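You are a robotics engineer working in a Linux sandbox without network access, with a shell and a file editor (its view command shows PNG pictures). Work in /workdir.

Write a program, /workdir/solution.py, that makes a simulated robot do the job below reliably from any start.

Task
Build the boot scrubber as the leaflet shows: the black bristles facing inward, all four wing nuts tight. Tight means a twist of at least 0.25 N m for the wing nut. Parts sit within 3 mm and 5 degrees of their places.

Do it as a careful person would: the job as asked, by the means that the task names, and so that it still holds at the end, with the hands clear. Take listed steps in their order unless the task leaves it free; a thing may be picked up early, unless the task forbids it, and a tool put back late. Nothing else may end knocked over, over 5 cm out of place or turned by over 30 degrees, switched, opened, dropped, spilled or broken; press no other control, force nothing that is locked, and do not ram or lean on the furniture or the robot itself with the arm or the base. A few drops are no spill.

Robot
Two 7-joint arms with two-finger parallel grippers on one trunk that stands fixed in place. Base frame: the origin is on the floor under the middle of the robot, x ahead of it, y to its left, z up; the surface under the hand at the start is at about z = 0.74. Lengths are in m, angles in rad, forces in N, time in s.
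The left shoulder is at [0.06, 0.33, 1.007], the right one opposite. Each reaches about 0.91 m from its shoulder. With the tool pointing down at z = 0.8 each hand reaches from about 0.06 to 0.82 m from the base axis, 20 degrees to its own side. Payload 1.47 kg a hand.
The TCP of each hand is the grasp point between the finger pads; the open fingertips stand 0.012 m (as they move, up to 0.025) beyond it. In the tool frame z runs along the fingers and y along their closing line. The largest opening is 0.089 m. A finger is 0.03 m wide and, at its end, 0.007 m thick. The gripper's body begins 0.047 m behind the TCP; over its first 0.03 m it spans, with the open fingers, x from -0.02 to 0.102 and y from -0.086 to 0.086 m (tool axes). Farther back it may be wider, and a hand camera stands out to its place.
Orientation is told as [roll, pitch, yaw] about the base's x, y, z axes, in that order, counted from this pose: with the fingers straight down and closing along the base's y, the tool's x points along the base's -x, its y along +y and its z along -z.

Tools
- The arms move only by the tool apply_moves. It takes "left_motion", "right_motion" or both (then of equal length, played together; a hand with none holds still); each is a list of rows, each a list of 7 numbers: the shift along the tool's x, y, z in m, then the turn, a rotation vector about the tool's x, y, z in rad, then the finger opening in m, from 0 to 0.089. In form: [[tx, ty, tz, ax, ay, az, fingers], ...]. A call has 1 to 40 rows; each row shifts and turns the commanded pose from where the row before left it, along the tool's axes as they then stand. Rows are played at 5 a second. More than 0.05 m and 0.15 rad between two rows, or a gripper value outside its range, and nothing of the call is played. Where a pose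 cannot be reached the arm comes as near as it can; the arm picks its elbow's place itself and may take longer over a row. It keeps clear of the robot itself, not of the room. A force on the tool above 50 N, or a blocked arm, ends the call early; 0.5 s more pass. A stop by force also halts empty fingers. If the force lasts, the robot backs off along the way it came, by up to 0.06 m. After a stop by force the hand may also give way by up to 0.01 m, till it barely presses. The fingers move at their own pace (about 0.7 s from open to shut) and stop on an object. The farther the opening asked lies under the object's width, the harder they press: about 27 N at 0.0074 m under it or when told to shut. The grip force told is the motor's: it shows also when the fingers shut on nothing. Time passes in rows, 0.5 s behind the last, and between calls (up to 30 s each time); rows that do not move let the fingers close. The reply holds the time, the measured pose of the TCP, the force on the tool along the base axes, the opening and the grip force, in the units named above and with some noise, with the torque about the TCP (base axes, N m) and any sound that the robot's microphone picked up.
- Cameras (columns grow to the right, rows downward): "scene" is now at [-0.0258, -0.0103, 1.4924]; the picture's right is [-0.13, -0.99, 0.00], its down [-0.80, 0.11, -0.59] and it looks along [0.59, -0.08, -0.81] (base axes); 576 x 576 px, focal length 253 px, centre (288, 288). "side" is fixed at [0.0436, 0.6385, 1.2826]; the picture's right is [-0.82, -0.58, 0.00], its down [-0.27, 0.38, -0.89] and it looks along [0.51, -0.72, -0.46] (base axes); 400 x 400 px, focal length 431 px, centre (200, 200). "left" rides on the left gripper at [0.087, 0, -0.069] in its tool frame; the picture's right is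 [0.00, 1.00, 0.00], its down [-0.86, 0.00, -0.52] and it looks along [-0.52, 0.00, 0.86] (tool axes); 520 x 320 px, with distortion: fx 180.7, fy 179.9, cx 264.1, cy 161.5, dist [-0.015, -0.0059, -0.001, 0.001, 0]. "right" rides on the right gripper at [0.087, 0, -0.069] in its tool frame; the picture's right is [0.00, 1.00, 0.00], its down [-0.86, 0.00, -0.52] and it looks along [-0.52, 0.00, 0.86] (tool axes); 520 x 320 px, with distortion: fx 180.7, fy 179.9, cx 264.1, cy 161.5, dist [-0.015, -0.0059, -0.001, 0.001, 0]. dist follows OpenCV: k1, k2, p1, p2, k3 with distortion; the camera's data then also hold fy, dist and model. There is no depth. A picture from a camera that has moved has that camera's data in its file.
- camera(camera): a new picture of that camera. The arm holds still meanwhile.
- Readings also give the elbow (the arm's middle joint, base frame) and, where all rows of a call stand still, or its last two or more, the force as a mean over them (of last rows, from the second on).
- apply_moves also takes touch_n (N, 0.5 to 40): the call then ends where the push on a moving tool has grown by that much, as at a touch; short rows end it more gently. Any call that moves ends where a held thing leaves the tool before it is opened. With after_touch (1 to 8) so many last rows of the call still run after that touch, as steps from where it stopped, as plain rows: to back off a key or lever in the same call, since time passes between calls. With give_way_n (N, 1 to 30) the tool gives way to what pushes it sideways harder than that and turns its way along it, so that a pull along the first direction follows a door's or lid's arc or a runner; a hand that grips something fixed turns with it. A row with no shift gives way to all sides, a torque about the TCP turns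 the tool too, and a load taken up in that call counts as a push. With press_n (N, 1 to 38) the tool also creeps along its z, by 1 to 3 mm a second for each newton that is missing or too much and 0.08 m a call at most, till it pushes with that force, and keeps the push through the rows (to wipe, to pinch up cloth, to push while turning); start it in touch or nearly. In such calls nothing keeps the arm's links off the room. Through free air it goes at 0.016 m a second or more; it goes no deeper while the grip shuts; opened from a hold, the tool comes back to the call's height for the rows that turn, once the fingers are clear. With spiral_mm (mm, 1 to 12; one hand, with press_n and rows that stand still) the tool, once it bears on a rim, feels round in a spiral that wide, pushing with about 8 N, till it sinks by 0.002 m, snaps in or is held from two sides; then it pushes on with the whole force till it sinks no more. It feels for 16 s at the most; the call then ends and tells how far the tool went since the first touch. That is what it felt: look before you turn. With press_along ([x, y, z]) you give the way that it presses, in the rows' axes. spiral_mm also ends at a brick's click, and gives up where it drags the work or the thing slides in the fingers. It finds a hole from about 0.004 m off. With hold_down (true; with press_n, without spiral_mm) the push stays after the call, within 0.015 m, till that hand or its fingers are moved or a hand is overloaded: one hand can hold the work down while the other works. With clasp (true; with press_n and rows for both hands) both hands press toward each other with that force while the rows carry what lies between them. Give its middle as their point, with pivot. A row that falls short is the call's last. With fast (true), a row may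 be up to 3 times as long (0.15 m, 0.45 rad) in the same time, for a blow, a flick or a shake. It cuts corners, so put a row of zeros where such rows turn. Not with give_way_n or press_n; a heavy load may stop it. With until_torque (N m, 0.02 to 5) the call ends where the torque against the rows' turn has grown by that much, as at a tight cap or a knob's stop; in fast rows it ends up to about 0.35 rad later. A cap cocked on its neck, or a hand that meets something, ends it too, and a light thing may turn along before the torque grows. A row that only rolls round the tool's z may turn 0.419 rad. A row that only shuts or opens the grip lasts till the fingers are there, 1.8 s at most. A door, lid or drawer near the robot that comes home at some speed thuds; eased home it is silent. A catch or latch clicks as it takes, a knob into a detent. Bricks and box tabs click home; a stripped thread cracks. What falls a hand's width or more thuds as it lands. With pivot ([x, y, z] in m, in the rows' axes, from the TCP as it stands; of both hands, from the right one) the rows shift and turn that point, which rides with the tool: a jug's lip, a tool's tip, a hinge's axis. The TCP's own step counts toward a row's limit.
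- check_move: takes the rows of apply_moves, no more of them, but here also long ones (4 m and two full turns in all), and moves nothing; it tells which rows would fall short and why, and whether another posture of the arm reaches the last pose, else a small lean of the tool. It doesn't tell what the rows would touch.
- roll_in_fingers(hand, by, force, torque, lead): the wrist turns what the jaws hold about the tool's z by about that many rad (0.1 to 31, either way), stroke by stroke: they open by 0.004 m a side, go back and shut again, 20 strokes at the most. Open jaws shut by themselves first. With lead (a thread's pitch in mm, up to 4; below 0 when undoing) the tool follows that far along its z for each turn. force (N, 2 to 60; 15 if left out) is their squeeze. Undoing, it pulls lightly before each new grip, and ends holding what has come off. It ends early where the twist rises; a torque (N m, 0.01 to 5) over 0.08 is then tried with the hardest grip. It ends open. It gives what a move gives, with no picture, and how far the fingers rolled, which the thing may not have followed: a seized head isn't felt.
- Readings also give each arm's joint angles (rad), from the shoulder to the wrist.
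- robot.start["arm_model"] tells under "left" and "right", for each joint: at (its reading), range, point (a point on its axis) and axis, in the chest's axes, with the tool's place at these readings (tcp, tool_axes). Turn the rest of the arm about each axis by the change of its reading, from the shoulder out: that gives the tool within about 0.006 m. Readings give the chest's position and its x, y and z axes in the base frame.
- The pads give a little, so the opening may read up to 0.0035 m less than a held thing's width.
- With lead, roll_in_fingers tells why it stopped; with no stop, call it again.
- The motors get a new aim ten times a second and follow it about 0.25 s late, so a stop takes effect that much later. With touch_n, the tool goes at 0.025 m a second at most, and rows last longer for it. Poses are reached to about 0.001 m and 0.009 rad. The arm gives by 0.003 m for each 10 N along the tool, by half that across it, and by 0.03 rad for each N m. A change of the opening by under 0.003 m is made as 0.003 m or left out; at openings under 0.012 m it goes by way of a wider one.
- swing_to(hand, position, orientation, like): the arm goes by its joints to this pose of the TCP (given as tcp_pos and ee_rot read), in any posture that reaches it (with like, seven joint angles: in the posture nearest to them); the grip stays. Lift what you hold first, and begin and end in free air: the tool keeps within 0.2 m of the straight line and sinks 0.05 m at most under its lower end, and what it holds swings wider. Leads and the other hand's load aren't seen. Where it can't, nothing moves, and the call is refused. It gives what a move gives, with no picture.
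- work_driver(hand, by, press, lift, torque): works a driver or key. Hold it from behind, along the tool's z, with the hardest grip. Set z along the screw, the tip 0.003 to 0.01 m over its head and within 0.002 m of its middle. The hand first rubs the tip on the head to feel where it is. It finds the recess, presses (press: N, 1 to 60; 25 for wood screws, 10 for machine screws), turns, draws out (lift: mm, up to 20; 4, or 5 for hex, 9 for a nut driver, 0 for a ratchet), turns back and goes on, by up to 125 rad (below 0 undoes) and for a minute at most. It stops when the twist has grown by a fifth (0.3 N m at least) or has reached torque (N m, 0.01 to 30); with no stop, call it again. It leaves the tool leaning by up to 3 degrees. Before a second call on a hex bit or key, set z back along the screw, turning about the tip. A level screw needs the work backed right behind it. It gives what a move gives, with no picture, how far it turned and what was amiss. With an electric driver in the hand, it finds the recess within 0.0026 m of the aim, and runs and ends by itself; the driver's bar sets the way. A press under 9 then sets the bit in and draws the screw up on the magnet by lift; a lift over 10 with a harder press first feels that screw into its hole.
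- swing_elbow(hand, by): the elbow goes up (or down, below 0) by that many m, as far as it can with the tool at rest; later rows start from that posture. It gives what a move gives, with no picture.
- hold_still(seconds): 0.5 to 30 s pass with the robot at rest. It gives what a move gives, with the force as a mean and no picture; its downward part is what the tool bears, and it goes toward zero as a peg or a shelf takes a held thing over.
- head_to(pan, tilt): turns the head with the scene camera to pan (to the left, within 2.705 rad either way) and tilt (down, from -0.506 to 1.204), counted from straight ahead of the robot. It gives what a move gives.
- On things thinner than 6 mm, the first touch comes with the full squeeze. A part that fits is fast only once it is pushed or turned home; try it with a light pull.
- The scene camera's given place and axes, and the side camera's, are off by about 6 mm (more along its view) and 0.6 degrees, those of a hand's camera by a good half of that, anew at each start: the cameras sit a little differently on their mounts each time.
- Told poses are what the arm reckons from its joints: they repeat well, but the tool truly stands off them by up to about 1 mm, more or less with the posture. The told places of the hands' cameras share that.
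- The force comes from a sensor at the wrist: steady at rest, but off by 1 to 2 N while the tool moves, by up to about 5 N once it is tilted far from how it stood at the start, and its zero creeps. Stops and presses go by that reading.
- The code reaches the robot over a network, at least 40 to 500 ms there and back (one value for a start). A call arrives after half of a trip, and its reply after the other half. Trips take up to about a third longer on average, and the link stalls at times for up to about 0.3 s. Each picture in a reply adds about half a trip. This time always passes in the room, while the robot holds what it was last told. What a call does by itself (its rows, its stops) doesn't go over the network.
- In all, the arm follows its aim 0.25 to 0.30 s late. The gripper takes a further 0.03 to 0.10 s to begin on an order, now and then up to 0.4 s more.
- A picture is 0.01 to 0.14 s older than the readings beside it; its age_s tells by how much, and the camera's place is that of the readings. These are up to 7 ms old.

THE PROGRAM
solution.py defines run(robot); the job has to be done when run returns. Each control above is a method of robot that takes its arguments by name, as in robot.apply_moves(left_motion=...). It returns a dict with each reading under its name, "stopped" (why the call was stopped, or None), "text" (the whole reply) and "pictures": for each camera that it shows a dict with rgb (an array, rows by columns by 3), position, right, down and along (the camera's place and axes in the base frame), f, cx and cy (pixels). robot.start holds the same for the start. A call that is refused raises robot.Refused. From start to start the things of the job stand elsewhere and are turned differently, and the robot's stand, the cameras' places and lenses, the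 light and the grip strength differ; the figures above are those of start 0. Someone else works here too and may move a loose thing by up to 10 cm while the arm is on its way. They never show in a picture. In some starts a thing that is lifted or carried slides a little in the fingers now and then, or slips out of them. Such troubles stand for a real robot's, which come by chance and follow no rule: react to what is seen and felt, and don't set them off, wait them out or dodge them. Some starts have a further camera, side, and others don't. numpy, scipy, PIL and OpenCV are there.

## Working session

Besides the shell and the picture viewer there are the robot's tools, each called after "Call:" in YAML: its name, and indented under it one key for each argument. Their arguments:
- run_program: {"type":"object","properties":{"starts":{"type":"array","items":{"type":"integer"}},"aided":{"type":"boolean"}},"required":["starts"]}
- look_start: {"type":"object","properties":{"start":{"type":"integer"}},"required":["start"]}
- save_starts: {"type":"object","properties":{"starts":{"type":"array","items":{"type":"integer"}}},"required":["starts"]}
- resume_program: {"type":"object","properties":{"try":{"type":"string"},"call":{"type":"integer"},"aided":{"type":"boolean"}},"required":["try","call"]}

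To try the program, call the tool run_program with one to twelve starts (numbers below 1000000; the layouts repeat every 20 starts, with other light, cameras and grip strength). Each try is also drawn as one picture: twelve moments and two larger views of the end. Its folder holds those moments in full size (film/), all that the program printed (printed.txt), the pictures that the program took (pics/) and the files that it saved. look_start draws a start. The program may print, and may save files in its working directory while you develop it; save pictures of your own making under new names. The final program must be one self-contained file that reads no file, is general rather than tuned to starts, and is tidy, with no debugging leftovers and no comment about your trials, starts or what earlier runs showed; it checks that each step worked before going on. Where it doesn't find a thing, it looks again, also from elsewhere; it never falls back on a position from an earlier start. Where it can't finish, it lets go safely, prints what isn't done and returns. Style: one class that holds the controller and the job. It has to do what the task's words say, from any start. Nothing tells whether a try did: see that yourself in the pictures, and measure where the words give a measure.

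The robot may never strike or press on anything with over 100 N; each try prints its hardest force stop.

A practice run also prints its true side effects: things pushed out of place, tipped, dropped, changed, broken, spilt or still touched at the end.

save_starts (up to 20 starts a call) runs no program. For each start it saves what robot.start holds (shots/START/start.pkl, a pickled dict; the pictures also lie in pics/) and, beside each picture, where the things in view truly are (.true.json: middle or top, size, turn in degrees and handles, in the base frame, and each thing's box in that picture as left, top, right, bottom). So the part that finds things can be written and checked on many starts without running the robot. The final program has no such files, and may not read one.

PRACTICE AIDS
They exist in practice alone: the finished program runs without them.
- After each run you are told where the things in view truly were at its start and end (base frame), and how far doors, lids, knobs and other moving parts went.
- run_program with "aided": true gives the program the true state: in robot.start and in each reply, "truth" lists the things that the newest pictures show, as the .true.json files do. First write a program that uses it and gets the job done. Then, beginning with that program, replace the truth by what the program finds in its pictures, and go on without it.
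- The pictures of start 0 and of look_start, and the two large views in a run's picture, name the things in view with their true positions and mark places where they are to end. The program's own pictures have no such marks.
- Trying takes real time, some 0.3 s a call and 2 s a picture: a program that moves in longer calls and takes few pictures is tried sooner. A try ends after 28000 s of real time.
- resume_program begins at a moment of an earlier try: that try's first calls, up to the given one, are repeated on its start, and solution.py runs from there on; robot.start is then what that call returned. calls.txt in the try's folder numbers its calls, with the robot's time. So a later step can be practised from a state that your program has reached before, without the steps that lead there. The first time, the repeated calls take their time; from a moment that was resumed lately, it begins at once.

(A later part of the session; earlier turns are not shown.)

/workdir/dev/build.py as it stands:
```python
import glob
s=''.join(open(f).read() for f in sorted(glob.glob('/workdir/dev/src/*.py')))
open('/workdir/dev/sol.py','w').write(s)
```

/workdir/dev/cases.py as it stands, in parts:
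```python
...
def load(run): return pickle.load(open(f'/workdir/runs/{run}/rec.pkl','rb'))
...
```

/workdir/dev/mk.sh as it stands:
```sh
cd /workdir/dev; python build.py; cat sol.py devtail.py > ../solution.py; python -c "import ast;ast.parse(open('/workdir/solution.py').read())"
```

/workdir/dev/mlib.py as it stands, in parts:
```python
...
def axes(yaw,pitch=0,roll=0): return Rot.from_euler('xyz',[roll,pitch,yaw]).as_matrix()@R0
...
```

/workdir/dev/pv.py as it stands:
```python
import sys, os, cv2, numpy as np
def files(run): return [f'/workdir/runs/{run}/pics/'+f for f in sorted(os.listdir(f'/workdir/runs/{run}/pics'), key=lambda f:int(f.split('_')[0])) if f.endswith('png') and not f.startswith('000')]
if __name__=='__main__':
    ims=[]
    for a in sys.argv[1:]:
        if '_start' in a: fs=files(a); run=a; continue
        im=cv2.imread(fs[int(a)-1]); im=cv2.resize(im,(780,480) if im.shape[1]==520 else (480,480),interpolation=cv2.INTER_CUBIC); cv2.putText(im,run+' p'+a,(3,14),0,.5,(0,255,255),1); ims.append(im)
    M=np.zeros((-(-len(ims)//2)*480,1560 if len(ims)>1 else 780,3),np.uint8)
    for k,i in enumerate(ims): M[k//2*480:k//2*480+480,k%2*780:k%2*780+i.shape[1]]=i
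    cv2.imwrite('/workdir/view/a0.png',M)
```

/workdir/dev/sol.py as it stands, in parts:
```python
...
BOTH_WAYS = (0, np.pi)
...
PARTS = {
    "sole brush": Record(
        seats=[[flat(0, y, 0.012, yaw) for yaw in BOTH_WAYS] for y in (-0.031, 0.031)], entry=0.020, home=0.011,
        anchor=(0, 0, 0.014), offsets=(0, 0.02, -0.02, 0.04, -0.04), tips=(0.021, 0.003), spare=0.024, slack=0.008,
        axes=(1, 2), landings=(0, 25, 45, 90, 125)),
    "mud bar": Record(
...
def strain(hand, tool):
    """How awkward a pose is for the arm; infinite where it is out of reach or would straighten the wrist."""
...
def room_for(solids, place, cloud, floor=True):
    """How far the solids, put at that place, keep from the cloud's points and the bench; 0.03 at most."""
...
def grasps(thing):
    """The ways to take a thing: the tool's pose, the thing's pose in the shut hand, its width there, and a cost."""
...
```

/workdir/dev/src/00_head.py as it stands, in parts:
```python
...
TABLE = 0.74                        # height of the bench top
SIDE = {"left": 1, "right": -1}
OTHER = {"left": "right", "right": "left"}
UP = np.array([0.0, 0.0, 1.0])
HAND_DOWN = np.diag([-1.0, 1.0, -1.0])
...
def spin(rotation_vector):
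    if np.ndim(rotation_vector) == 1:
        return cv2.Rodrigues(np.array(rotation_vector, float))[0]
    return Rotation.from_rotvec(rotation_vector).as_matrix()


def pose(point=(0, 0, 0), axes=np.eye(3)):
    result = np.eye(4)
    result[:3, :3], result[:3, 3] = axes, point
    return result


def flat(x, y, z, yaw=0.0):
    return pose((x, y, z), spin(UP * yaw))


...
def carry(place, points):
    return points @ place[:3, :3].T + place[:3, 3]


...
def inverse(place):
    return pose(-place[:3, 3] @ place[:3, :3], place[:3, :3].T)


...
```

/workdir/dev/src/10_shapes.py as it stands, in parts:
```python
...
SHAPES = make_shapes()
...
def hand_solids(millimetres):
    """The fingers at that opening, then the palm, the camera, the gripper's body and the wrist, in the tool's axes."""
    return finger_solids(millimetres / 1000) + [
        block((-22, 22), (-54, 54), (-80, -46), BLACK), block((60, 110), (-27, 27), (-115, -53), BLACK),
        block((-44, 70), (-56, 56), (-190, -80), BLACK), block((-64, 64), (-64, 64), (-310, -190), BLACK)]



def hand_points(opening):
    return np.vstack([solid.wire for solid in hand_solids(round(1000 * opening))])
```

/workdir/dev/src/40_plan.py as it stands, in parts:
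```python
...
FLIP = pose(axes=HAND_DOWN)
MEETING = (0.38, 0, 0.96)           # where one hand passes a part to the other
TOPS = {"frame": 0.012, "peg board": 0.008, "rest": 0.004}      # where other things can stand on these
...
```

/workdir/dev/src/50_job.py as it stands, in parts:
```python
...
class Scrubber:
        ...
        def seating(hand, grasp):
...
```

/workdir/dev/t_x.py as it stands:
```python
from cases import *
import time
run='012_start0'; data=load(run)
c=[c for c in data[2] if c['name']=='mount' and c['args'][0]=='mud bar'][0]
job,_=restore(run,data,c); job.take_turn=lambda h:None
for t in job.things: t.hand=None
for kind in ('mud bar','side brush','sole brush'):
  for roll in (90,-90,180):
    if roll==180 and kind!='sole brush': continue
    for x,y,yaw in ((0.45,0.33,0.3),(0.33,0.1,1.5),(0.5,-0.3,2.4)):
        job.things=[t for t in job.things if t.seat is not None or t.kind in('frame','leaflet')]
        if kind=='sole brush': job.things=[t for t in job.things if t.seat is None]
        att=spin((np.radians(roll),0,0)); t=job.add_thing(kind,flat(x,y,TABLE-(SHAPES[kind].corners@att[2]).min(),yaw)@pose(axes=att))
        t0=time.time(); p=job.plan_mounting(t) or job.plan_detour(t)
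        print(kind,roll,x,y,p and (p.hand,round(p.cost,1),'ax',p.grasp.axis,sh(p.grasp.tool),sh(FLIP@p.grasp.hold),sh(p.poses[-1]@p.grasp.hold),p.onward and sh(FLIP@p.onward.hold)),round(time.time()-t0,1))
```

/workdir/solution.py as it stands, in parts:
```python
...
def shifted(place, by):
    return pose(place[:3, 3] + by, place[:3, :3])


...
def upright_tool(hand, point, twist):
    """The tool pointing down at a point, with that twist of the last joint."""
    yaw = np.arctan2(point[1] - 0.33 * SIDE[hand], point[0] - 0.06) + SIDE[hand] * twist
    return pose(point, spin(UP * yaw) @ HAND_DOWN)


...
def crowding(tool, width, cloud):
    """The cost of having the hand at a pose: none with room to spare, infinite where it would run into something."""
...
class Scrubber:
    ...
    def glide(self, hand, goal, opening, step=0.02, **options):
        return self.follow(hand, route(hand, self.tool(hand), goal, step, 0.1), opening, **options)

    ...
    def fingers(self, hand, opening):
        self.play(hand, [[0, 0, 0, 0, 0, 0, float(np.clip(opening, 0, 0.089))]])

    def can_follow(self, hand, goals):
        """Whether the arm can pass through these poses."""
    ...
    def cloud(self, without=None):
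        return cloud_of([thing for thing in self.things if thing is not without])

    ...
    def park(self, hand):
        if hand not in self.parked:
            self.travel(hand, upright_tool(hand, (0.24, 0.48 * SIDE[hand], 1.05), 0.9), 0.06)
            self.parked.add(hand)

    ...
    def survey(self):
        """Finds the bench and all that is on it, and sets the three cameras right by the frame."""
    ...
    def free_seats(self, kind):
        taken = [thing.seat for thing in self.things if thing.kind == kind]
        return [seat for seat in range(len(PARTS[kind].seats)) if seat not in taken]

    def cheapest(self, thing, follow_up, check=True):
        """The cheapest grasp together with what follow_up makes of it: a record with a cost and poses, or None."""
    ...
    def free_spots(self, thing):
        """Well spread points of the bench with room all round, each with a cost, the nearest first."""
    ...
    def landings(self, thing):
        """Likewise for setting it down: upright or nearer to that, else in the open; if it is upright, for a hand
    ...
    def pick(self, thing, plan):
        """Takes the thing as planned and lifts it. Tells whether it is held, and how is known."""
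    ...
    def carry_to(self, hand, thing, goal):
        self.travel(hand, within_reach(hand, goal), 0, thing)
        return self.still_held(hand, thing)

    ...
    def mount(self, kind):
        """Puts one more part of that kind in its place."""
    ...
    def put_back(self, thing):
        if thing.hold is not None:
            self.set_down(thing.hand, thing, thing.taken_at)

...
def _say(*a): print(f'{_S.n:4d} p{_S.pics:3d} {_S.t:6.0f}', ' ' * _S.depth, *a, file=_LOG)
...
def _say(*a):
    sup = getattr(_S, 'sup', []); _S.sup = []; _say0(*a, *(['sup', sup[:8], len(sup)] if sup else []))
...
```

```bash
cd /workdir/dev; sed -n 380,760p src/50_job.py; cat cases.py
```

```text
        return best if best.cost < np.inf else None

    def seatings(self, thing):
        """A function that tells how a hand with a given grasp on the thing best puts it on a free seat."""
        part, cloud = PARTS[thing.kind], self.cloud(thing)
        seats = {hand: [seat for seat in self.free_seats(thing.kind) if self.serves(hand, thing.kind, seat, cloud)]
                 for hand in SIDE}

        def seating(hand, grasp):
            if grasp.axis != part.axes[0] or tilt(FLIP @ grasp.hold) > 0.55:
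                return None
            options = []
            for seat, local in ((seat, local) for seat in seats[hand] for local in part.seats[seat]):
                tool = self.frame.place @ local @ inverse(grasp.hold)
                over = shifted(tool, UP * (part.entry + 0.004))
                cost = max(strain(hand, tool), strain(hand, over)) + 2 * gap(tool, grasp.tool)[0]
                cost += 0.1 * abs(arm_terms(hand, tool).twist - arm_terms(hand, grasp.tool).twist)
                options.append(Record(cost=cost, seat=seat, local=local, poses=[over, tool], onward=None))
            return roomiest(options, grasp.width + part.slack, cloud)

        return seating

    def free_spots(self, thing):
        """Well spread points of the bench with room all round, each with a cost, the nearest first."""
        cloud = self.cloud(thing)
        spots = np.array(list(itertools.product(np.arange(0.25, 0.72, 0.025), np.arange(-0.6, 0.6, 0.025), [TABLE])))
        room = KDTree(cloud[cloud[:, 2] < TABLE + 0.1, :2]).query(spots[:, :2])[0]
        room = np.minimum(room, inside_bench(self.bench, spots)) - SHAPES[thing.kind].size[0] / 2
        costs = 3 * np.linalg.norm(spots - middle_of(thing), axis=1) + 60 * np.maximum(0.045 - room, 0)
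        chosen = []
        for k in np.argsort(costs):
            if room[k] > 0.012 and all(np.linalg.norm(spots[k] - spot) > 0.06 for _, spot in chosen):
                chosen.append((costs[k], spots[k]))
        return chosen

    def landings(self, thing):
        """Likewise for setting it down: upright or nearer to that, else in the open; if it is upright, for a hand
        that can mount it."""
        part, cloud, model = PARTS[thing.kind], self.cloud(thing), SHAPES[thing.kind]
        spots, now = self.free_spots(thing), np.degrees(tilt(thing.place))
        attitudes = [(angle / 25 + 4 * (angle > 60), spin((sign * np.radians(angle), 0, 0)))
                     for angle in part.landings if angle < now - 25 or not angle for sign in (1, -1)[:1 + bool(angle)]]
        if now > 8:
            attitudes.append((12, thing.place[:3, :3]))
        if now < 8 or thing.hold is not None:
            hands = {hand for hand in SIDE for seat in self.free_seats(thing.kind)
                     if self.serves(hand, thing.kind, seat, cloud)}
            spots = [(cost, spot) for cost, spot in spots if np.linalg.norm(spot - middle_of(thing)) > 0.05 and any(
                strain(hand, upright_tool(hand, spot + UP * 0.1, 3)) < 0.5 for hand in hands)]

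        def landing(hand, grasp):
            opening, options = grasp.width + part.slack, []
            fingers = carry(inverse(grasp.hold), hand_points(opening))
            for cost, attitude in attitudes:
                foot = (model.corners @ attitude[2]).min()
                drop = max(foot - (fingers @ attitude[2]).min() + 0.001, 0)
                tool = pose(UP * (drop - foot) - attitude @ model.middle * (1, 1, 0), attitude) @ inverse(grasp.hold)
                if drop < 0.008 and tool[2, 2] < -0.42:
                    options += [Record(cost=cost + 200 * drop + far + strain(hand, goal), seat=None, onward=None,
                                       poses=[shifted(goal, UP * 0.02), goal])
                                for far, spot in spots[:24] for yaw in np.arange(12) * np.pi / 6
                                for goal in [flat(*spot, yaw) @ tool]]
            return roomiest(options, opening, cloud)

        return landing

    def passings(self, thing):
        """Likewise for passing a long part that lies on its side to the other hand, which takes it the right way."""
        part, seating = PARTS[thing.kind], self.seatings(thing)
        takings = [grasp for grasp in grasps(Record(kind=thing.kind, place=np.eye(4)))
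                   if grasp.axis == part.axes[0] and grasp.tool[2, 2] < -0.999 and grasp.opening > grasp.width + 0.02]

        def passing(hand, grasp):
            options = []
            for yaw, taking in itertools.product(BOTH_WAYS, takings):
                tool = pose(MEETING, spin((-SIDE[hand] * np.pi / 4, 0, 0)) @ spin(UP * yaw) @ HAND_DOWN)
                taker = tool @ grasp.hold @ inverse(taking.hold)
                cost = taking.cost + strain(hand, tool) + strain(OTHER[hand], taker)
                if cost < np.inf and taker[2, 2] < -0.55 and room_for(
                        hand_solids(round(1000 * taking.opening)), taker, carry(tool, hand_points(grasp.opening))) > 0.024:
                    cost += 4 * (not seating(OTHER[hand], taking))
                    options.append(Record(cost=cost, seat=None, poses=[tool], onward=taking))
            return min(options, key=lambda option: option.cost, default=None)

        return passing

    def plan_mounting(self, thing, check=True):
        return self.cheapest(thing, self.seatings(thing), check)

    def plan_detour(self, thing):
        """What to do with a part that cannot be put on a seat the way it lies."""
        on_its_side = thing.kind != "wing nut" and abs(thing.place[2, 2]) < 0.5
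        return on_its_side and self.cheapest(thing, self.passings(thing)) or self.cheapest(thing, self.landings(thing))

    def serves(self, hand, kind, seat, cloud):
        """Whether the hand can work at that seat."""
        if kind == "wing nut":
            return self.stroke_range(hand, seat, cloud) is not None
        over = (self.frame.place @ PARTS[kind].seats[seat][0])[:3, 3] + UP * 0.08
        return arm_terms(hand, upright_tool(hand, over, 3)).radius < 0.73

    def spanner_point(self, seat):
        """Where the TCP is while the fingers turn the nut on that stud."""
        return (self.frame.place @ PARTS["wing nut"].seats[seat][0])[:3, 3] + UP * (0.006 - THREAD + fingertip(SPANNER))

    def stroke_range(self, hand, seat, cloud):
        """The twists at which a tightening half turn on that stud begins and ends, if the hand can make one."""
        point = self.spanner_point(seat)
        if strain(hand, upright_tool(hand, point + UP * 0.02, 3)) == np.inf:
            return None
        tall = cloud[cloud[:, 2] > point[2] + 0.01]
        twists = 0.3 + np.arange(14) * np.pi / 8
        costs = [crowding(upright_tool(hand, point, twist), CLEAR, tall) for twist in twists]
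        cost, low = min((max(costs[k:k + 9]) + 0.1 * abs(k - 3), twists[k]) for k in range(6))
        return (low, low + np.pi)[::-SIDE[hand]] if cost < np.inf else None

    # ------------------------------------------------------------ handling

    def pick(self, thing, plan):
        """Takes the thing as planned and lifts it. Tells whether it is held, and how is known."""
        hand, grasp = plan.hand, plan.grasp
        relative = inverse(thing.place) @ grasp.tool
        top = carry(inverse(grasp.tool) @ thing.place, SHAPES[thing.kind].corners)[:, 2].min()
        back = pose((0, 0, top - fingertip(grasp.opening) - 0.018))
        self.take_turn(hand)
        self.travel(hand, within_reach(hand, grasp.tool @ back), grasp.opening)
        if not self.track(thing, [self.look(hand)]):
            return False
        goal = thing.place @ relative
        near = goal @ pose((0, 0, back[2, 3] + 0.012))
        self.glide(hand, near, grasp.opening, touch_n=6)
        self.settle(hand, near, grasp.opening)
        beyond = pose((0, 0, 0.004 + fingertip(grasp.width) - fingertip(grasp.opening)) * UP * grasp.low)
        touched = self.glide(hand, goal @ beyond, grasp.opening, 0.005 if grasp.low else 0.01, touch_n=4 if grasp.low else 6)
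        short = (inverse(self.tool(hand)) @ goal)[2, 3]
        if touched and short > 0.004:
            self.glide(hand, within_reach(hand, goal @ back), grasp.opening)
            return False
        self.settle(hand, shifted(goal, UP * 0.0005 * grasp.low), grasp.opening)
        self.fingers(hand, 0)
        thing.hold, thing.width, thing.taken_at = grasp.hold, grasp.width, goal
        if abs(self.width(hand) - grasp.width) < 0.004:
            thing.width = self.width(hand)
            self.glide(hand, within_reach(hand, shifted(self.tool(hand), UP * 0.02)), 0, 0.008)
            if self.measure_hold(hand, thing, self.look(hand)):
                return True
            if self.width(hand) > 0.002:
                self.glide(hand, goal, 0, 0.008, touch_n=5)
        self.let_go(hand, thing, grasp.opening)
        return False

    def let_go(self, hand, thing, opening):
        """Opens the fingers and draws them back along their length, clear of the thing."""
        self.fingers(hand, opening)
        tool = self.tool(hand)
        top = carry(inverse(tool) @ thing.place, SHAPES[thing.kind].corners)[:, 2].min()
        self.glide(hand, tool @ pose((0, 0, np.clip(top - fingertip(opening) - 0.008, -0.06, -0.01))), opening, 0.012)
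        thing.hold = None

    def still_held(self, hand, thing):
        """Notes where the held thing is now. If it has slipped out, notes where it fell and tells so."""
        thing.place = self.tool(hand) @ thing.hold
        if self.width(hand) < min(thing.width - 0.003, 0.02):
            thing.place = shifted(thing.place, UP * (TABLE - thing.place[2, 3]))
            thing.hold = None
        return thing.hold is not None

    def carry_to(self, hand, thing, goal):
        self.travel(hand, within_reach(hand, goal), 0, thing)
        return self.still_held(hand, thing)

    def set_down(self, hand, thing, goal):
        """Brings the held thing to where the tool is at that pose, lowers it until it stands and lets go."""
        if self.carry_to(hand, thing, shifted(goal, UP * 0.035)):
            self.glide(hand, shifted(goal, UP * 0.012), 0, 0.005, touch_n=4)
            self.sink(hand, self.tool(hand)[2, 3] - goal[2, 3] + 0.002, 4)
            if self.still_held(hand, thing):
                self.let_go(hand, thing, self.width(hand) + PARTS[thing.kind].slack)

    def pass_on(self, thing, plan):
        """Holds the part out to the other hand. Gives that hand's plan for it, if it has got it."""
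        giver, taker, taking = plan.hand, OTHER[plan.hand], plan.onward
        if not self.carry_to(giver, thing, plan.poses[-1]) or not self.measure_hold(giver, thing, self.look(giver)):
            return None
        goal = thing.place @ inverse(taking.hold)
        self.travel(taker, goal @ pose((0, 0, -0.08)), taking.opening)
        self.glide(taker, goal, taking.opening, 0.008, touch_n=5)
        if gap(self.tool(taker), goal)[0] < 0.004:
            self.fingers(taker, 0)
        taken = abs(self.width(taker) - taking.width) < 0.004
        free, opening = (giver, plan.grasp.opening) if taken else (taker, taking.opening)
        self.fingers(free, opening)
        self.glide(free, self.tool(free) @ pose((0, 0, -0.08)), opening)
        self.park(free)
        if not taken:
            return None
        thing.hand, thing.hold, thing.width = taker, taking.hold, self.width(taker)
        onward = self.seatings(thing)(taker, taking) or self.landings(thing)(taker, taking)
        if onward:
            thing.taken_at = getattr(self.landings(thing)(taker, taking), "poses", [thing.taken_at])[-1]
        return onward and Record(**vars(onward), hand=taker, grasp=taking)

    def sink(self, hand, depth, force):
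        """Lowers what the hand holds straight down, slowly, until it meets that force."""
        start, depths = self.tool(hand), np.arange(0.001, max(depth, 0) + 0.0015, 0.001)
        self.follow(hand, [shifted(start, -UP * z) for z in depths], 0, touch_n=force)

    def wiggle(self, hand):
        """Leans lightly on what the held part has met and stirs it, so that it slips off a rim."""
        start, steps = self.tool(hand), np.arange(1, 27)
        radii = np.minimum(0.0004 + 0.00006 * steps, 0.0006 * (26 - steps))
        poses = [pose(start[:3, 3] + radius * spin(UP * 0.8 * k)[0] - UP * min(0.0003 * k, 0.001 + 0.00004 * k),
                      spin(UP * 8 * radius * np.sin(1.3 * k)) @ start[:3, :3]) for k, radius in zip(steps, radii)]
        self.follow(hand, poses, 0, touch_n=15)

    def lower(self, hand, goal):
        """Lowers the held part toward the goal, wiggling where it catches. Gives the height that is left."""
        last = np.inf
        while True:
            self.sink(hand, self.tool(hand)[2, 3] - goal[2, 3] + 0.001, 4)
            height = self.tool(hand)[2, 3] - goal[2, 3]
            if height < 0.002 or height > last - 0.004 or self.width(hand) < 0.002:
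                return height
            self.wiggle(hand)
            last = height

    def insert(self, thing, plan):
        """Puts the held part on its seat, looking at part and frame before each try. Tells whether it went on."""
        hand, part = plan.hand, PARTS[thing.kind]
        height = part.entry + 0.003
        if not self.carry_to(hand, thing, self.frame.place @ shifted(plan.local, UP * (height + 0.03)) @ inverse(thing.hold)):
            return False
        for attempt in range(7):
            view = self.look(hand)
            if not self.still_held(hand, thing) or not self.measure_hold(hand, thing, view):
                return False
            self.frame_sure = self.track_frame([view])
            if not self.frame_sure:
                return False
            aside = pose(0.0007 * np.sqrt(max(attempt - 2, 0)) * spin(UP * 2.4 * attempt)[0])
            goal = self.frame.place @ plan.local @ aside @ inverse(thing.hold)
            if not attempt:
                self.glide(hand, shifted(goal, UP * (height + 0.003)), 0, 0.008, touch_n=5)
                continue
            self.glide(hand, shifted(goal, UP * height), 0)
            height = self.lower(hand, goal)
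            if height < part.home:
                return self.still_held(hand, thing)
            height = min(height + 0.006, part.entry + 0.003)
            self.glide(hand, shifted(self.tool(hand), UP * 0.007), 0)
        return False

    def seat_of(self, thing):
        """The free seat that the thing sits on, if any."""
        for seat in self.free_seats(thing.kind):
            for local in PARTS[thing.kind].seats[seat]:
                off = inverse(self.frame.place @ local) @ thing.place
                if thing.kind == "wing nut":
                    fits = -THREAD - 0.003 < off[2, 3] < 0.003 and tilt(off) < 0.2
                else:
                    fits = abs(off[2, 3]) + 0.065 * abs(off[2, 0]) < 0.003 and gap(off, np.eye(4))[1] < 0.09
                if fits and np.hypot(*off[:2, 3]) < 0.0035:
                    return seat
        return None

    def twist_felt(self, hand):
        return self.call("hold_still", seconds=0.5)[hand + "_wrist_torque"][2]

    def turn(self, hand, angle, step, opening, **options):
        count = int(abs(angle) / step) + 1
        return self.play(hand, [[0, 0, 0, 0, 0, angle / count, opening]] * count, **options)

    def tighten(self, hand, thing):
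        """Runs the nut down its stud in half turns, the fingers as a spanner on its wings. Gives the twist reached."""
        begin, end = self.stroke_range(hand, thing.seat, self.cloud(thing))
        point = self.spanner_point(thing.seat)
        level = upright_tool(hand, point, end)
        left = (np.arctan2(*thing.place[1::-1, 0]) - np.arctan2(*level[1::-1, 0])) % np.pi
        start = upright_tool(hand, point, end + SIDE[hand] * left)
        self.take_turn(hand)
        self.travel(hand, shifted(start, UP * 0.03), CLEAR)
        self.glide(hand, start, CLEAR, 0.008, touch_n=5)
        twist = 0.0
        for stroke in range(20):
            self.settle(hand, start, CLEAR)
            zero = self.readings[hand + "_wrist_torque"][2]
            self.fingers(hand, SPANNER)
            if twist > 0.15 or self.turn(hand, left, 0.39 if stroke < 10 else 0.15, SPANNER, until_torque=0.12):
                while (twist := self.twist_felt(hand) - zero) < TIGHT and (
                        SIDE[hand] * (arm_terms(hand, self.tool(hand)).twist - end) > -0.2):
                    self.turn(hand, 0.04, 0.05, SPANNER)
            self.fingers(hand, CLEAR)
            if twist >= TIGHT:
                break
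            left = np.pi + SIDE[hand] * (arm_terms(hand, self.tool(hand)).twist - end)
            start = upright_tool(hand, point, end + SIDE[hand] * left)
            self.turn(hand, -np.pi, 0.4, CLEAR)
        thing.place = self.tool(hand) @ flat(0, 0, 0.006 + fingertip(SPANNER), -0.55) @ FLIP
        self.glide(hand, within_reach(hand, shifted(self.tool(hand), UP * 0.03)), CLEAR)
        return twist

    # ------------------------------------------------------------ the job

    def mount(self, kind):
        """Puts one more part of that kind in its place."""
        thing = None
        for _ in range(20):
            thing = self.find(kind, thing)
            if not self.frame_sure and not self.measure_frame(self.nearer_hand(middle_of(self.frame)), False):
                raise RuntimeError("the frame is not where it was")
            thing.seat = self.seat_of(thing)
            if thing.seat is not None and (kind != "wing nut" or self.fasten(thing)):
                return
            plan = self.plan_mounting(thing) or self.plan_detour(thing)
            if not plan:
                raise RuntimeError(f"there is no way to take the {kind}")
            thing.hand = plan.hand
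            if not self.pick(thing, plan):
                self.misses.append(plan.grasp.tool)
                continue
            plan = self.pass_on(thing, plan) if plan.onward else plan
            if plan and plan.seat is None:
                self.set_down(plan.hand, thing, plan.poses[-1])
            elif plan and self.insert(thing, plan):
                self.let_go(plan.hand, thing, thing.width + PARTS[kind].slack)
            self.put_back(thing)
        raise RuntimeError(f"a {kind} would not go into its place")

    def put_back(self, thing):
        if thing.hold is not None:
            self.set_down(thing.hand, thing, thing.taken_at)

    def fasten(self, thing):
        """Tightens a nut and looks whether it has come down on the brush. Tells whether it is tight."""
        seat, cloud = thing.seat, self.cloud(thing)
        hands = [hand for hand in (thing.hand, *SIDE) if hand and self.serves(hand, thing.kind, seat, cloud)]
        if not hands:
            raise RuntimeError("a wing nut is out of reach")
        twist = self.tighten(hands[0], thing)
        thing.seat, tightened = None, thing.place
        seen = self.inspect(thing, hands[0]) and self.seat_of(thing) == seat
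        if twist < TIGHT:
            return False
        if seen and thing.place[2, 3] > tightened[2, 3] + THREAD / 2:
            print("A wing nut is tight before it has come down on the brush.")
        thing.seat, thing.place = seat, thing.place if seen else tightened
        return True

    def work(self):
        try:
            self.survey()
            for kind in PARTS:
                while self.free_seats(kind):
                    self.mount(kind)
            print("The boot scrubber is built.")
        except (RuntimeError, self.robot.Refused) as trouble:
            left = ", ".join(f"{len(self.free_seats(kind))} {kind}" for kind in PARTS if self.free_seats(kind))
            print(f"Not finished, because {trouble}. Still to be mounted: {left}.")
            for thing in self.things:
                self.put_back(thing)
        for hand in SIDE:
            self.park(hand)


def run(robot):
    Scrubber(robot).work()
import pickle,sys,copy,numpy as np
sys.path.insert(0,'/workdir/dev')
import sol
from sol import *
from PIL import Image
import pv
np.set_printoptions(precision=4,suppress=True,linewidth=200)
class Fake:
    Refused=type('R',(Exception,),{})
    def __init__(s,st): s.start=st
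    def check_move(s,**k): return {'text':''}
def load(run): return pickle.load(open(f'/workdir/runs/{run}/rec.pkl','rb'))
def view_of(run,rec,v,corr):
    pics=[(a,b) for n,k,r in rec if isinstance(r,dict) for a,b in r['pictures'].items()]
    name,p=pics[v.pic-1]; p=dict(p,rgb=np.array(Image.open(pv.files(run)[v.pic-1]).convert('RGB')))
    w=make_view(name,p,corr[name])
    if v.tool is not None: mask_hand(w,v.tool,v.width)
    return w
def restore(run,data,c):
    st,rec,_=data; job=Scrubber(Fake(st)); job.readings=dict(c['read']); job.things=copy.deepcopy(c['things']); job.bench=c['bench']; job.corrections=c['corr']
    job.frame=next(t for t in job.things if t.kind=='frame'); job.frame_sure=True
    def fix(x):
        if isinstance(x,Record) and hasattr(x,'pic'): return view_of(run,rec,x,c['corr'])
        if isinstance(x,Record) and hasattr(x,'kind'): return next((t for t in job.things if t.kind==x.kind and np.allclose(t.place,x.place)),x)
        if isinstance(x,list): return [fix(i) for i in x]
        return x
    return job,fix(c['args'])
def sh(x): return 'None' if x is None else f'<{x[0,3]:.4f} {x[1,3]:.4f} {x[2,3]:.4f} y{np.degrees(np.arctan2(x[1,0],x[0,0])):.0f} t{np.degrees(tilt(x)):.0f}>'
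```

```bash
cd /workdir/dev; cat > t_p.py <<'E'
from cases import *
kind='mud bar'
part=PARTS[kind]
for kind in ('mud bar','sole brush','side brush'):
  part=PARTS[kind]
  takings=[g for g in grasps(Record(kind=kind,place=np.eye(4))) if g.axis==part.axes[0] and g.tool[2,2]<-0.999 and g.opening>g.width+0.02]
  print(kind,len(takings))
  att=spin((np.pi/2,0,0)); place=flat(0.45,0.3,TABLE-(SHAPES[kind].corners@att[2]).min(),0.3)@pose(axes=att)
  gs=[g for g in grasps(Record(kind=kind,place=place)) if g.tool[2,2]<-0.999 and g.opening>g.width+0.02]
  print(len(gs))
  hand='left'
  for M in ((0.38,0,0.96),(0.45,0,0.96)):
    n=0;best=[]
    for g in gs:
      for yaw,t in itertools.product(BOTH_WAYS,takings):
        tool=pose(M,spin((-SIDE[hand]*np.pi/4,0,0))@spin(UP*yaw)@HAND_DOWN)
        taker=tool@g.hold@inverse(t.hold)
        if taker[2,2]>-0.55: continue
        r=room_for(hand_solids(round(1000*t.opening)),taker,carry(tool,hand_points(g.opening)))
        best.append((round(float(r),4),strain(hand,tool),strain('right',taker),round(g.cost,2),round(t.cost,2),yaw,g.hold[:3,3].round(3),t.hold[:3,3].round(3)))
    best.sort(key=lambda b:(-(b[0]>0.02),b[3]+b[4]))
    print(M,len(best))
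    for b in best[:6]: print('  ',b)
E
python t_p.py; python - <<'E'
import pickle
st=pickle.load(open('/workdir/runs/012_start0/rec.pkl','rb'))[0]
for j in st['arm_model']['left']['joints'] if 'joints' in st['arm_model']['left'] else [st['arm_model']['left']]: print(j)
E
```

```text
mud bar 20
10
(0.38, 0, 0.96) 200
   (0.0216, inf, inf, 1.62, 1.62, 3.141592653589793, array([-0.036, -0.023,  0.021]), array([-0.036,  0.   ,  0.042]))
   (0.0216, inf, inf, 1.62, 1.62, 3.141592653589793, array([-0.036, -0.023,  0.021]), array([0.036, 0.   , 0.042]))
   (0.0216, inf, np.float64(2.132455733347621), 1.62, 1.62, 3.141592653589793, array([ 0.036, -0.023,  0.021]), array([0.036, 0.   , 0.042]))
   (0.0216, inf, np.float64(1.5707963267926754), 1.62, 1.62, 3.141592653589793, array([ 0.036, -0.023,  0.021]), array([-0.036,  0.   ,  0.042]))
   (0.0216, inf, inf, 1.62, 1.62, 0, array([0.036, 0.023, 0.021]), array([-0.036,  0.   ,  0.042]))
   (0.0216, inf, inf, 1.62, 1.62, 0, array([0.036, 0.023, 0.021]), array([0.036, 0.   , 0.042]))
(0.45, 0, 0.96) 200
   (0.0216, np.float64(1.5707963267926752), np.float64(1.932766766676446), 1.62, 1.62, 3.141592653589793, array([-0.036, -0.023,  0.021]), array([-0.036,  0.   ,  0.042]))
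   (0.0216, np.float64(1.5707963267926752), np.float64(1.5707963267926754), 1.62, 1.62, 3.141592653589793, array([-0.036, -0.023,  0.021]), array([0.036, 0.   , 0.042]))
   (0.0216, np.float64(1.5707963267926752), np.float64(2.2673815314081827), 1.62, 1.62, 3.141592653589793, array([ 0.036, -0.023,  0.021]), array([0.036, 0.   , 0.042]))
   (0.0216, np.float64(1.5707963267926752), np.float64(1.5707963267926754), 1.62, 1.62, 3.141592653589793, array([ 0.036, -0.023,  0.021]), array([-0.036,  0.   ,  0.042]))
   (0.0216, np.float64(1.9336256999706771), np.float64(1.9327667666764474), 1.62, 1.62, 0, array([0.036, 0.023, 0.021]), array([-0.036,  0.   ,  0.042]))
   (0.0216, np.float64(1.9336256999706771), np.float64(1.5707963267926754), 1.62, 1.62, 0, array([0.036, 0.023, 0.021]), array([0.036, 0.   , 0.042]))
sole brush 20
20
(0.38, 0, 0.96) 400
   (0.0284, inf, inf, 1.8, 1.8, 3.141592653589793, array([-0.04 , -0.021,  0.016]), array([-0.04 ,  0.   ,  0.044]))
   (0.0205, inf, inf, 1.8, 1.8, 3.141592653589793, array([-0.04 , -0.021,  0.016]), array([0.04 , 0.   , 0.044]))
   (0.0205, inf, np.float64(2.1434213851167963), 1.8, 1.8, 3.141592653589793, array([ 0.04 , -0.021,  0.016]), array([0.04 , 0.   , 0.044]))
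   (0.0236, inf, np.float64(1.5707963267926754), 1.8, 1.8, 3.141592653589793, array([ 0.04 , -0.021,  0.016]), array([-0.04 ,  0.   ,  0.044]))
   (0.0236, inf, inf, 1.8, 1.8, 0, array([0.04 , 0.021, 0.016]), array([-0.04 ,  0.   ,  0.044]))
   (0.0205, inf, inf, 1.8, 1.8, 0, array([0.04 , 0.021, 0.016]), array([0.04 , 0.   , 0.044]))
(0.45, 0, 0.96) 400
   (0.0284, np.float64(1.5707963267926752), np.float64(1.8981633174762325), 1.8, 1.8, 3.141592653589793, array([-0.04 , -0.021,  0.016]), array([-0.04 ,  0.   ,  0.044]))
   (0.0205, np.float64(1.5707963267926752), np.float64(1.5707963267926754), 1.8, 1.8, 3.141592653589793, array([-0.04 , -0.021,  0.016]), array([0.04 , 0.   , 0.044]))
   (0.0205, np.float64(1.5707963267926752), np.float64(2.274634844905189), 1.8, 1.8, 3.141592653589793, array([ 0.04 , -0.021,  0.016]), array([0.04 , 0.   , 0.044]))
   (0.0236, np.float64(1.5707963267926752), np.float64(1.5707963267926754), 1.8, 1.8, 3.141592653589793, array([ 0.04 , -0.021,  0.016]), array([-0.04 ,  0.   ,  0.044]))
   (0.0236, np.float64(1.9336256999706771), np.float64(1.8981633174762338), 1.8, 1.8, 0, array([0.04 , 0.021, 0.016]), array([-0.04 ,  0.   ,  0.044]))
   (0.0205, np.float64(1.9336256999706771), np.float64(1.5707963267926754), 1.8, 1.8, 0, array([0.04 , 0.021, 0.016]), array([0.04 , 0.   , 0.044]))
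side brush 30
26
(0.38, 0, 0.96) 780
   (0.0207, inf, np.float64(2.104280610335805), 0.0, 3.76, 3.141592653589793, array([ 0.   , -0.02 ,  0.016]), array([0.068, 0.   , 0.041]))
   (0.024, inf, inf, 0.0, 3.76, 3.141592653589793, array([ 0.   , -0.02 ,  0.016]), array([-0.068,  0.   ,  0.041]))
   (0.024, inf, np.float64(1.5707963267926754), 0.0, 3.76, 3.141592653589793, array([ 0.   , -0.02 ,  0.016]), array([-0.068, -0.   ,  0.041]))
   (0.0207, inf, inf, 0.0, 3.76, 3.141592653589793, array([ 0.   , -0.02 ,  0.016]), array([ 0.068, -0.   ,  0.041]))
   (0.024, inf, inf, 0.7, 3.06, 3.141592653589793, array([ 0.   , -0.02 ,  0.026]), array([-0.068,  0.   ,  0.031]))
   (0.024, inf, np.float64(1.5707963267926754), 0.7, 3.06, 3.141592653589793, array([ 0.   , -0.02 ,  0.026]), array([-0.068, -0.   ,  0.031]))
(0.45, 0, 0.96) 780
   (0.0207, np.float64(1.5707963267926752), np.float64(2.244031410053111), 0.0, 3.76, 3.141592653589793, array([ 0.   , -0.02 ,  0.016]), array([0.068, 0.   , 0.041]))
   (0.024, np.float64(1.5707963267926752), np.float64(1.9235388676741307), 0.0, 3.76, 3.141592653589793, array([ 0.   , -0.02 ,  0.016]), array([-0.068,  0.   ,  0.041]))
   (0.024, np.float64(1.5707963267926752), np.float64(1.5707963267926754), 0.0, 3.76, 3.141592653589793, array([ 0.   , -0.02 ,  0.016]), array([-0.068, -0.   ,  0.041]))
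   (0.0207, np.float64(1.5707963267926752), np.float64(1.5707963267926754), 0.0, 3.76, 3.141592653589793, array([ 0.   , -0.02 ,  0.016]), array([ 0.068, -0.   ,  0.041]))
   (0.024, np.float64(1.5707963267926752), np.float64(1.9235388676741867), 0.7, 3.06, 3.141592653589793, array([ 0.   , -0.02 ,  0.026]), array([-0.068,  0.   ,  0.031]))
   (0.024, np.float64(1.5707963267926752), np.float64(1.5707963267926754), 0.7, 3.06, 3.141592653589793, array([ 0.   , -0.02 ,  0.026]), array([-0.068, -0.   ,  0.031]))
{'at': [0.51348, -0.02967, 0.05376, 1.88757, 0.0014, 1.28352, -2.57454], 'range': [[-3.05433, 3.05433], [-2.02458, 2.05949], [-3.05433, 3.05433], [-0.05236, 3.15905], [-3.05433, 3.05433], [-1.65806, 3.10669], [-3.05433, 3.05433]], 'point': [[0.06, 0.33, 0.0], [0.06, 0.33, 0.0], [0.0524, 0.3343, 0.2929], [0.0967, 0.3061, 0.2944], [0.3922, 0.1178, 0.2718], [0.3922, 0.1178, 0.2718], [0.4564, 0.077, 0.1748]], 'axis': [[0.0, 0.0, -1.0], [0.4913, 0.871, 0.0], [0.0258, -0.0146, -0.9996], [0.5374, 0.8434, 0.0016], [-0.8091, 0.515, 0.2832], [0.537, 0.8436, 0.0002], [-0.0003, -0.0001, 1.0]], 'slides': [False, False, False, False, False, False, False], 'tcp': [0.4564, 0.077, 0.025], 'tool_axes': [[-1.0, -0.0001, -0.0003], [-0.0001, 1.0, 0.0001], [0.0003, 0.0001, -1.0]]}
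```

```bash
cd /workdir/dev; python - <<'E'
import re
p='src/40_plan.py'; s=open(p).read()
s=s.replace("MEETING = (0.38, 0, 0.96) ","MEETING = (0.46, 0, 0.96) ")
open(p,'w').write(s)
p='src/50_job.py'; s=open(p).read()
old=s[s.index("                cost = taking.cost + strain(hand, tool) + strain(OTHER[hand], taker)"):s.index("            return min(options, key=lambda option: option.cost, default=None)\n\n        return passing")]
new='''                cost = taking.cost + strain(hand, tool) + strain(OTHER[hand], taker)
                if cost == np.inf or taker[2, 2] > -0.55:
                    continue
                room = room_for(hand_solids(round(1000 * taking.opening)), taker, carry(tool, hand_points(grasp.opening)))
                if room > 0.018:
                    cost += 150 * (0.03 - room) + 4 * (not seating(OTHER[hand], taking))
                    options.append(Record(cost=cost, seat=None, poses=[tool], onward=taking))
'''
s=s.replace(old,new)
open(p,'w').write(s)
E
sh mk.sh; python t_x.py; cat x3.py
```

```text
mud bar 90 0.45 0.33 ('left', np.float64(7.3), 'ax', 2, '<0.4176 0.2964 0.7670 y17 t169>', '<-0.0353 -0.0225 -0.0316 y-180 t90>', '<0.4953 -0.0064 0.9218 y-8 t45>', '<0.0360 0.0000 -0.0416 y180 t0>') 1.2
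mud bar 90 0.33 0.1 ('left', np.float64(7.4), 'ax', 2, '<0.3553 0.1392 0.7670 y86 t169>', '<0.0353 -0.0225 -0.0316 y-180 t90>', '<0.4247 -0.0064 0.9218 y8 t45>', '<-0.0180 0.0000 -0.0416 y180 t0>') 1.8
mud bar 90 0.5 -0.3 ('right', np.float64(7.3), 'ax', 2, '<0.4851 -0.2558 0.7670 y-42 t169>', '<-0.0353 0.0225 -0.0316 y0 t90>', '<0.4953 0.0064 0.9218 y-172 t45>', '<0.0360 0.0000 -0.0416 y0 t0>') 1.2
mud bar -90 0.45 0.33 ('left', np.float64(7.7), 'ax', 2, '<0.4824 0.3636 0.7670 y17 t169>', '<0.0353 0.0225 -0.0316 y-180 t90>', '<0.4953 -0.0064 0.9218 y172 t45>', '<0.0360 0.0000 -0.0416 y0 t0>') 1.1
mud bar -90 0.33 0.1 ('left', np.float64(7.3), 'ax', 2, '<0.3104 0.1423 0.7670 y-94 t169>', '<-0.0353 -0.0225 -0.0316 y0 t90>', '<0.4953 -0.0064 0.9218 y172 t45>', '<0.0360 0.0000 -0.0416 y0 t0>') 1.7
mud bar -90 0.5 -0.3 ('right', np.float64(7.3), 'ax', 2, '<0.5149 -0.3442 0.7670 y138 t169>', '<-0.0353 0.0225 -0.0316 y-180 t90>', '<0.4953 0.0064 0.9218 y8 t45>', '<0.0360 0.0000 -0.0416 y180 t0>') 1.3
side brush 90 0.45 0.33 ('left', np.float64(7.7), 'ax', 2, '<0.4750 0.3168 0.7698 y17 t180>', '<0.0200 -0.0200 -0.0158 y-180 t90>', '<0.4400 0.0029 0.9347 y-0 t45>', '<0.0680 0.0000 -0.0307 y0 t0>') 4.7
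side brush 90 0.33 0.1 ('left', np.float64(7.7), 'ax', 2, '<0.3514 0.1185 0.7698 y86 t180>', '<0.0200 -0.0200 -0.0158 y-180 t90>', '<0.4400 0.0029 0.9347 y-0 t45>', '<0.0680 0.0000 -0.0307 y0 t0>') 6.3
side brush 90 0.5 -0.3 ('right', np.float64(7.5), 'ax', 2, '<0.5107 -0.2827 0.7730 y-42 t157>', '<0.0039 0.0200 -0.0190 y0 t90>', '<0.4561 -0.0007 0.9324 y-163 t45>', '<0.0680 0.0000 -0.0307 y0 t0>') 5.0
side brush -90 0.45 0.33 ('left', np.float64(7.7), 'ax', 2, '<0.5091 0.3692 0.8078 y17 t180>', '<0.0680 0.0200 -0.0258 y-180 t90>', '<0.5280 -0.0041 0.9276 y-180 t45>', '<0.0000 -0.0140 -0.0276 y0 t0>') 4.3
side brush -90 0.33 0.1 ('left', np.float64(7.3), 'ax', 2, '<0.3149 0.1692 0.8078 y-94 t180>', '<-0.0680 -0.0200 -0.0258 y0 t90>', '<0.5280 -0.0041 0.9276 y180 t45>', '<0.0000 -0.0140 -0.0276 y0 t0>') 6.0
side brush -90 0.5 -0.3 ('right', np.float64(7.3), 'ax', 2, '<0.5366 -0.3607 0.8078 y138 t180>', '<-0.0680 0.0200 -0.0258 y-180 t90>', '<0.5280 0.0041 0.9276 y-0 t45>', '<0.0000 0.0140 -0.0276 y180 t0>') 4.7
sole brush 90 0.45 0.33 ('left', np.float64(7.1), 'ax', 2, '<0.4342 0.3031 0.7802 y17 t169>', '<-0.0196 -0.0210 -0.0194 y-180 t90>', '<0.4796 0.0011 0.9314 y-8 t45>', '<0.0400 0.0000 -0.0444 y180 t0>') 2.1
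sole brush 90 0.33 0.1 ('left', np.float64(7.3), 'ax', 2, '<0.3538 0.1384 0.7806 y86 t180>', '<0.0400 -0.0210 -0.0156 y-180 t90>', '<0.4200 0.0038 0.9341 y-0 t45>', '<0.0400 0.0000 -0.0444 y0 t0>') 2.7
sole brush 90 0.5 -0.3 ('right', np.float64(7.1), 'ax', 2, '<0.4972 -0.2689 0.7802 y-42 t169>', '<-0.0196 0.0210 -0.0194 y0 t90>', '<0.4796 -0.0011 0.9314 y-172 t45>', '<0.0400 0.0000 -0.0444 y0 t0>') 2.3
sole brush -90 0.45 0.33 ('left', np.float64(7.4), 'ax', 2, '<0.4820 0.3619 0.7806 y17 t180>', '<0.0400 0.0210 -0.0156 y-180 t90>', '<0.5000 0.0038 0.9341 y-180 t45>', '<0.0400 0.0000 -0.0444 y0 t0>') 2.2
sole brush -90 0.33 0.1 ('left', np.float64(7.1), 'ax', 2, '<0.3107 0.1245 0.7802 y-94 t169>', '<-0.0196 -0.0210 -0.0194 y0 t90>', '<0.4796 0.0011 0.9314 y172 t45>', '<0.0400 0.0000 -0.0444 y0 t0>') 3.1
sole brush -90 0.5 -0.3 ('right', np.float64(7.1), 'ax', 2, '<0.5028 -0.3311 0.7802 y138 t169>', '<-0.0196 0.0210 -0.0194 y-180 t90>', '<0.4796 -0.0011 0.9314 y8 t45>', '<0.0400 0.0000 -0.0444 y180 t0>') 2.3
sole brush 180 0.45 0.33 ('left', np.float64(11.1), 'ax', 1, '<0.4500 0.3300 0.7826 y17 t180>', '<0.0000 0.0000 -0.0006 y-180 t180>', '<0.4750 0.3078 0.7823 y0 t125>', None) 6.1
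sole brush 180 0.33 0.1 ('left', np.float64(11.5), 'ax', 1, '<0.3300 0.1000 0.7826 y86 t180>', '<0.0000 0.0000 -0.0006 y-180 t180>', '<0.4750 0.1828 0.7823 y0 t125>', None) 7.8
sole brush 180 0.5 -0.3 ('right', np.float64(11.1), 'ax', 1, '<0.5000 -0.3000 0.7826 y138 t180>', '<0.0000 0.0000 -0.0006 y-180 t180>', '<0.4914 -0.3101 0.7823 y30 t125>', None) 6.0


def _right(job, thing):
    hand = None
    for k in range(6):
        if not job.inspect(thing, hand): _say('RESULT lost'); return False
        if tilt(thing.place) < 0.1 and thing.place[2, 3] < TABLE + 0.012: _say('RESULT upright after', k); return True
        plan = job.plan_relay(thing)
        if not plan: _say('RESULT no plan'); return False
        hand = plan.hand
        if job.pick(thing, plan): job.set_down(hand, thing, plan.poses[-1])
        else: job.misses.append(plan.grasp.tool)
    _say('RESULT too many')
def _topple(job, thing, rng):
    job.inspect(thing)
    part = PARTS[thing.kind]; keep = part.landings; part.landings = (0,)
    job.serves = lambda *a: True
    plan = job.plan_relay(thing); part.landings = keep
    if not plan or not job.pick(thing, plan): return
    hand = plan.hand; spot = plan.poses[-1][:3, 3]
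    for _ in range(200):
        goal = upright_tool(hand, spot + UP * 0.035, rng.uniform(1, 5))
        goal = goal @ pose(axes=spin((0, rng.choice([-1, 1]) * 1.05, 0) if thing.kind == 'wing nut' else (rng.choice([-1, 1]) * 1.05, 0, 0)))
        if thing.kind != 'wing nut': goal = shifted(goal, UP * 0.03)
        if strain(hand, goal) < 3 and crowding(goal, 0.07, job.cloud(thing)) < 1 and job.can_follow(hand, [goal]): break
    job.carry_to(hand, thing, goal); job.let_go(hand, thing, 0.085); thing.place = shifted(thing.place, UP * (TABLE + 0.005 - thing.place[2, 3]))
def _TEST(job):
    job.survey(); rng = np.random.default_rng(int(job.robot.start['left_joint angles'][0] * 1e4) % 1000 + 1000)
    nuts = job.loose('wing nut')
    for thing in nuts: _right(job, thing)
    for thing in nuts[:2]:
        _say('TOPPLE'); _topple(job, thing, rng); _right(job, thing)
    for kind in ('side brush', 'sole brush'):
        thing = job.loose(kind)[rng.integers(2)]
        _say('TOPPLE'); _topple(job, thing, rng); _right(job, thing)
```

```bash
cd /workdir/dev; cat > x4.py <<'E'


def _topple(job, kind, rng):
    thing = job.find(kind, None)
    part = PARTS[kind]; keep = part.landings; part.landings = (0,)
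    plan = job.cheapest(thing, job.landings(thing)); part.landings = keep
    if not plan: _say('RESULT no topple plan'); return None
    thing.hand = hand = plan.hand
    if not job.pick(thing, plan): _say('RESULT no topple pick'); return thing
    spots = job.free_spots(thing)
    for k in range(600):
        spot = spots[rng.integers(min(len(spots), 4 + k // 20))][1]
        goal = upright_tool(hand, spot + UP * (0.07 if kind == 'mud bar' else 0.095), rng.uniform(0.5, 5.5))
        goal = goal @ pose(axes=spin((rng.choice([-1, 1]) * (0.8 if kind == 'mud bar' else 1.3), 0, 0)))
        if strain(hand, goal) < 5 and crowding(goal, 0.085, job.cloud(thing)) < 2 and job.can_follow(hand, [goal]): break
    else: _say('RESULT no topple pose'); job.put_back(thing); return thing
    job.carry_to(hand, thing, goal); job.fingers(hand, 0.089); job.glide(hand, job.tool(hand) @ pose((0, 0, -0.07)), 0.089)
    thing.hold = None; thing.place = shifted(thing.place, UP * (TABLE - thing.place[2, 3]))
    return thing
def _TEST(job):
    job.survey(); rng = np.random.default_rng(int(job.robot.start['left_joint angles'][0] * 1e4) % 1000 + 1000)
    find = job.find
    for kind in list(PARTS)[:3]:
        _say('TOPPLE', kind); job.find = find; dropped = [_topple(job, kind, rng)]
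        job.find = lambda kind, latest: find(kind, dropped.pop() if dropped else latest)
        while job.free_seats(kind): job.mount(kind)
    for hand in SIDE: job.park(hand)
E
sh mk.sh; cat x4.py >> ../solution.py; cat lr.sh
```

```text
# lr.sh RUN FROM TO [width]: brief log
awk -v a=$2 -v b=$3 '$1>=a && $1<=b' /workdir/runs/$1/log.txt | grep -v "STOP\|plan_mounting = plan\|plan_detour = plan\|> insert\| play \|carry_to = True\|pick = True\|recognise = <\|track = True\|spot =\|frame = True\|survey\|TRUTH\|CURVE\|seat_of = None\|twist_felt" | sed 's/ cpu[0-9.]*//; s/sole brush/SO/g; s/side brush/SI/g; s/wing nut/N/g; s/mud bar/B/g; s/0\.\([0-9]\{3\}\)[0-9]/.\1/g; s/\.[0-9]\([ >]\)/\1/g; s/  */ /g; s/ sup .*//; s/> pick [A-Z]*<[^>]*>/PICK/; s/measure_hold/mh/; s/ = True//' | cut -c1-${4:-170}
```

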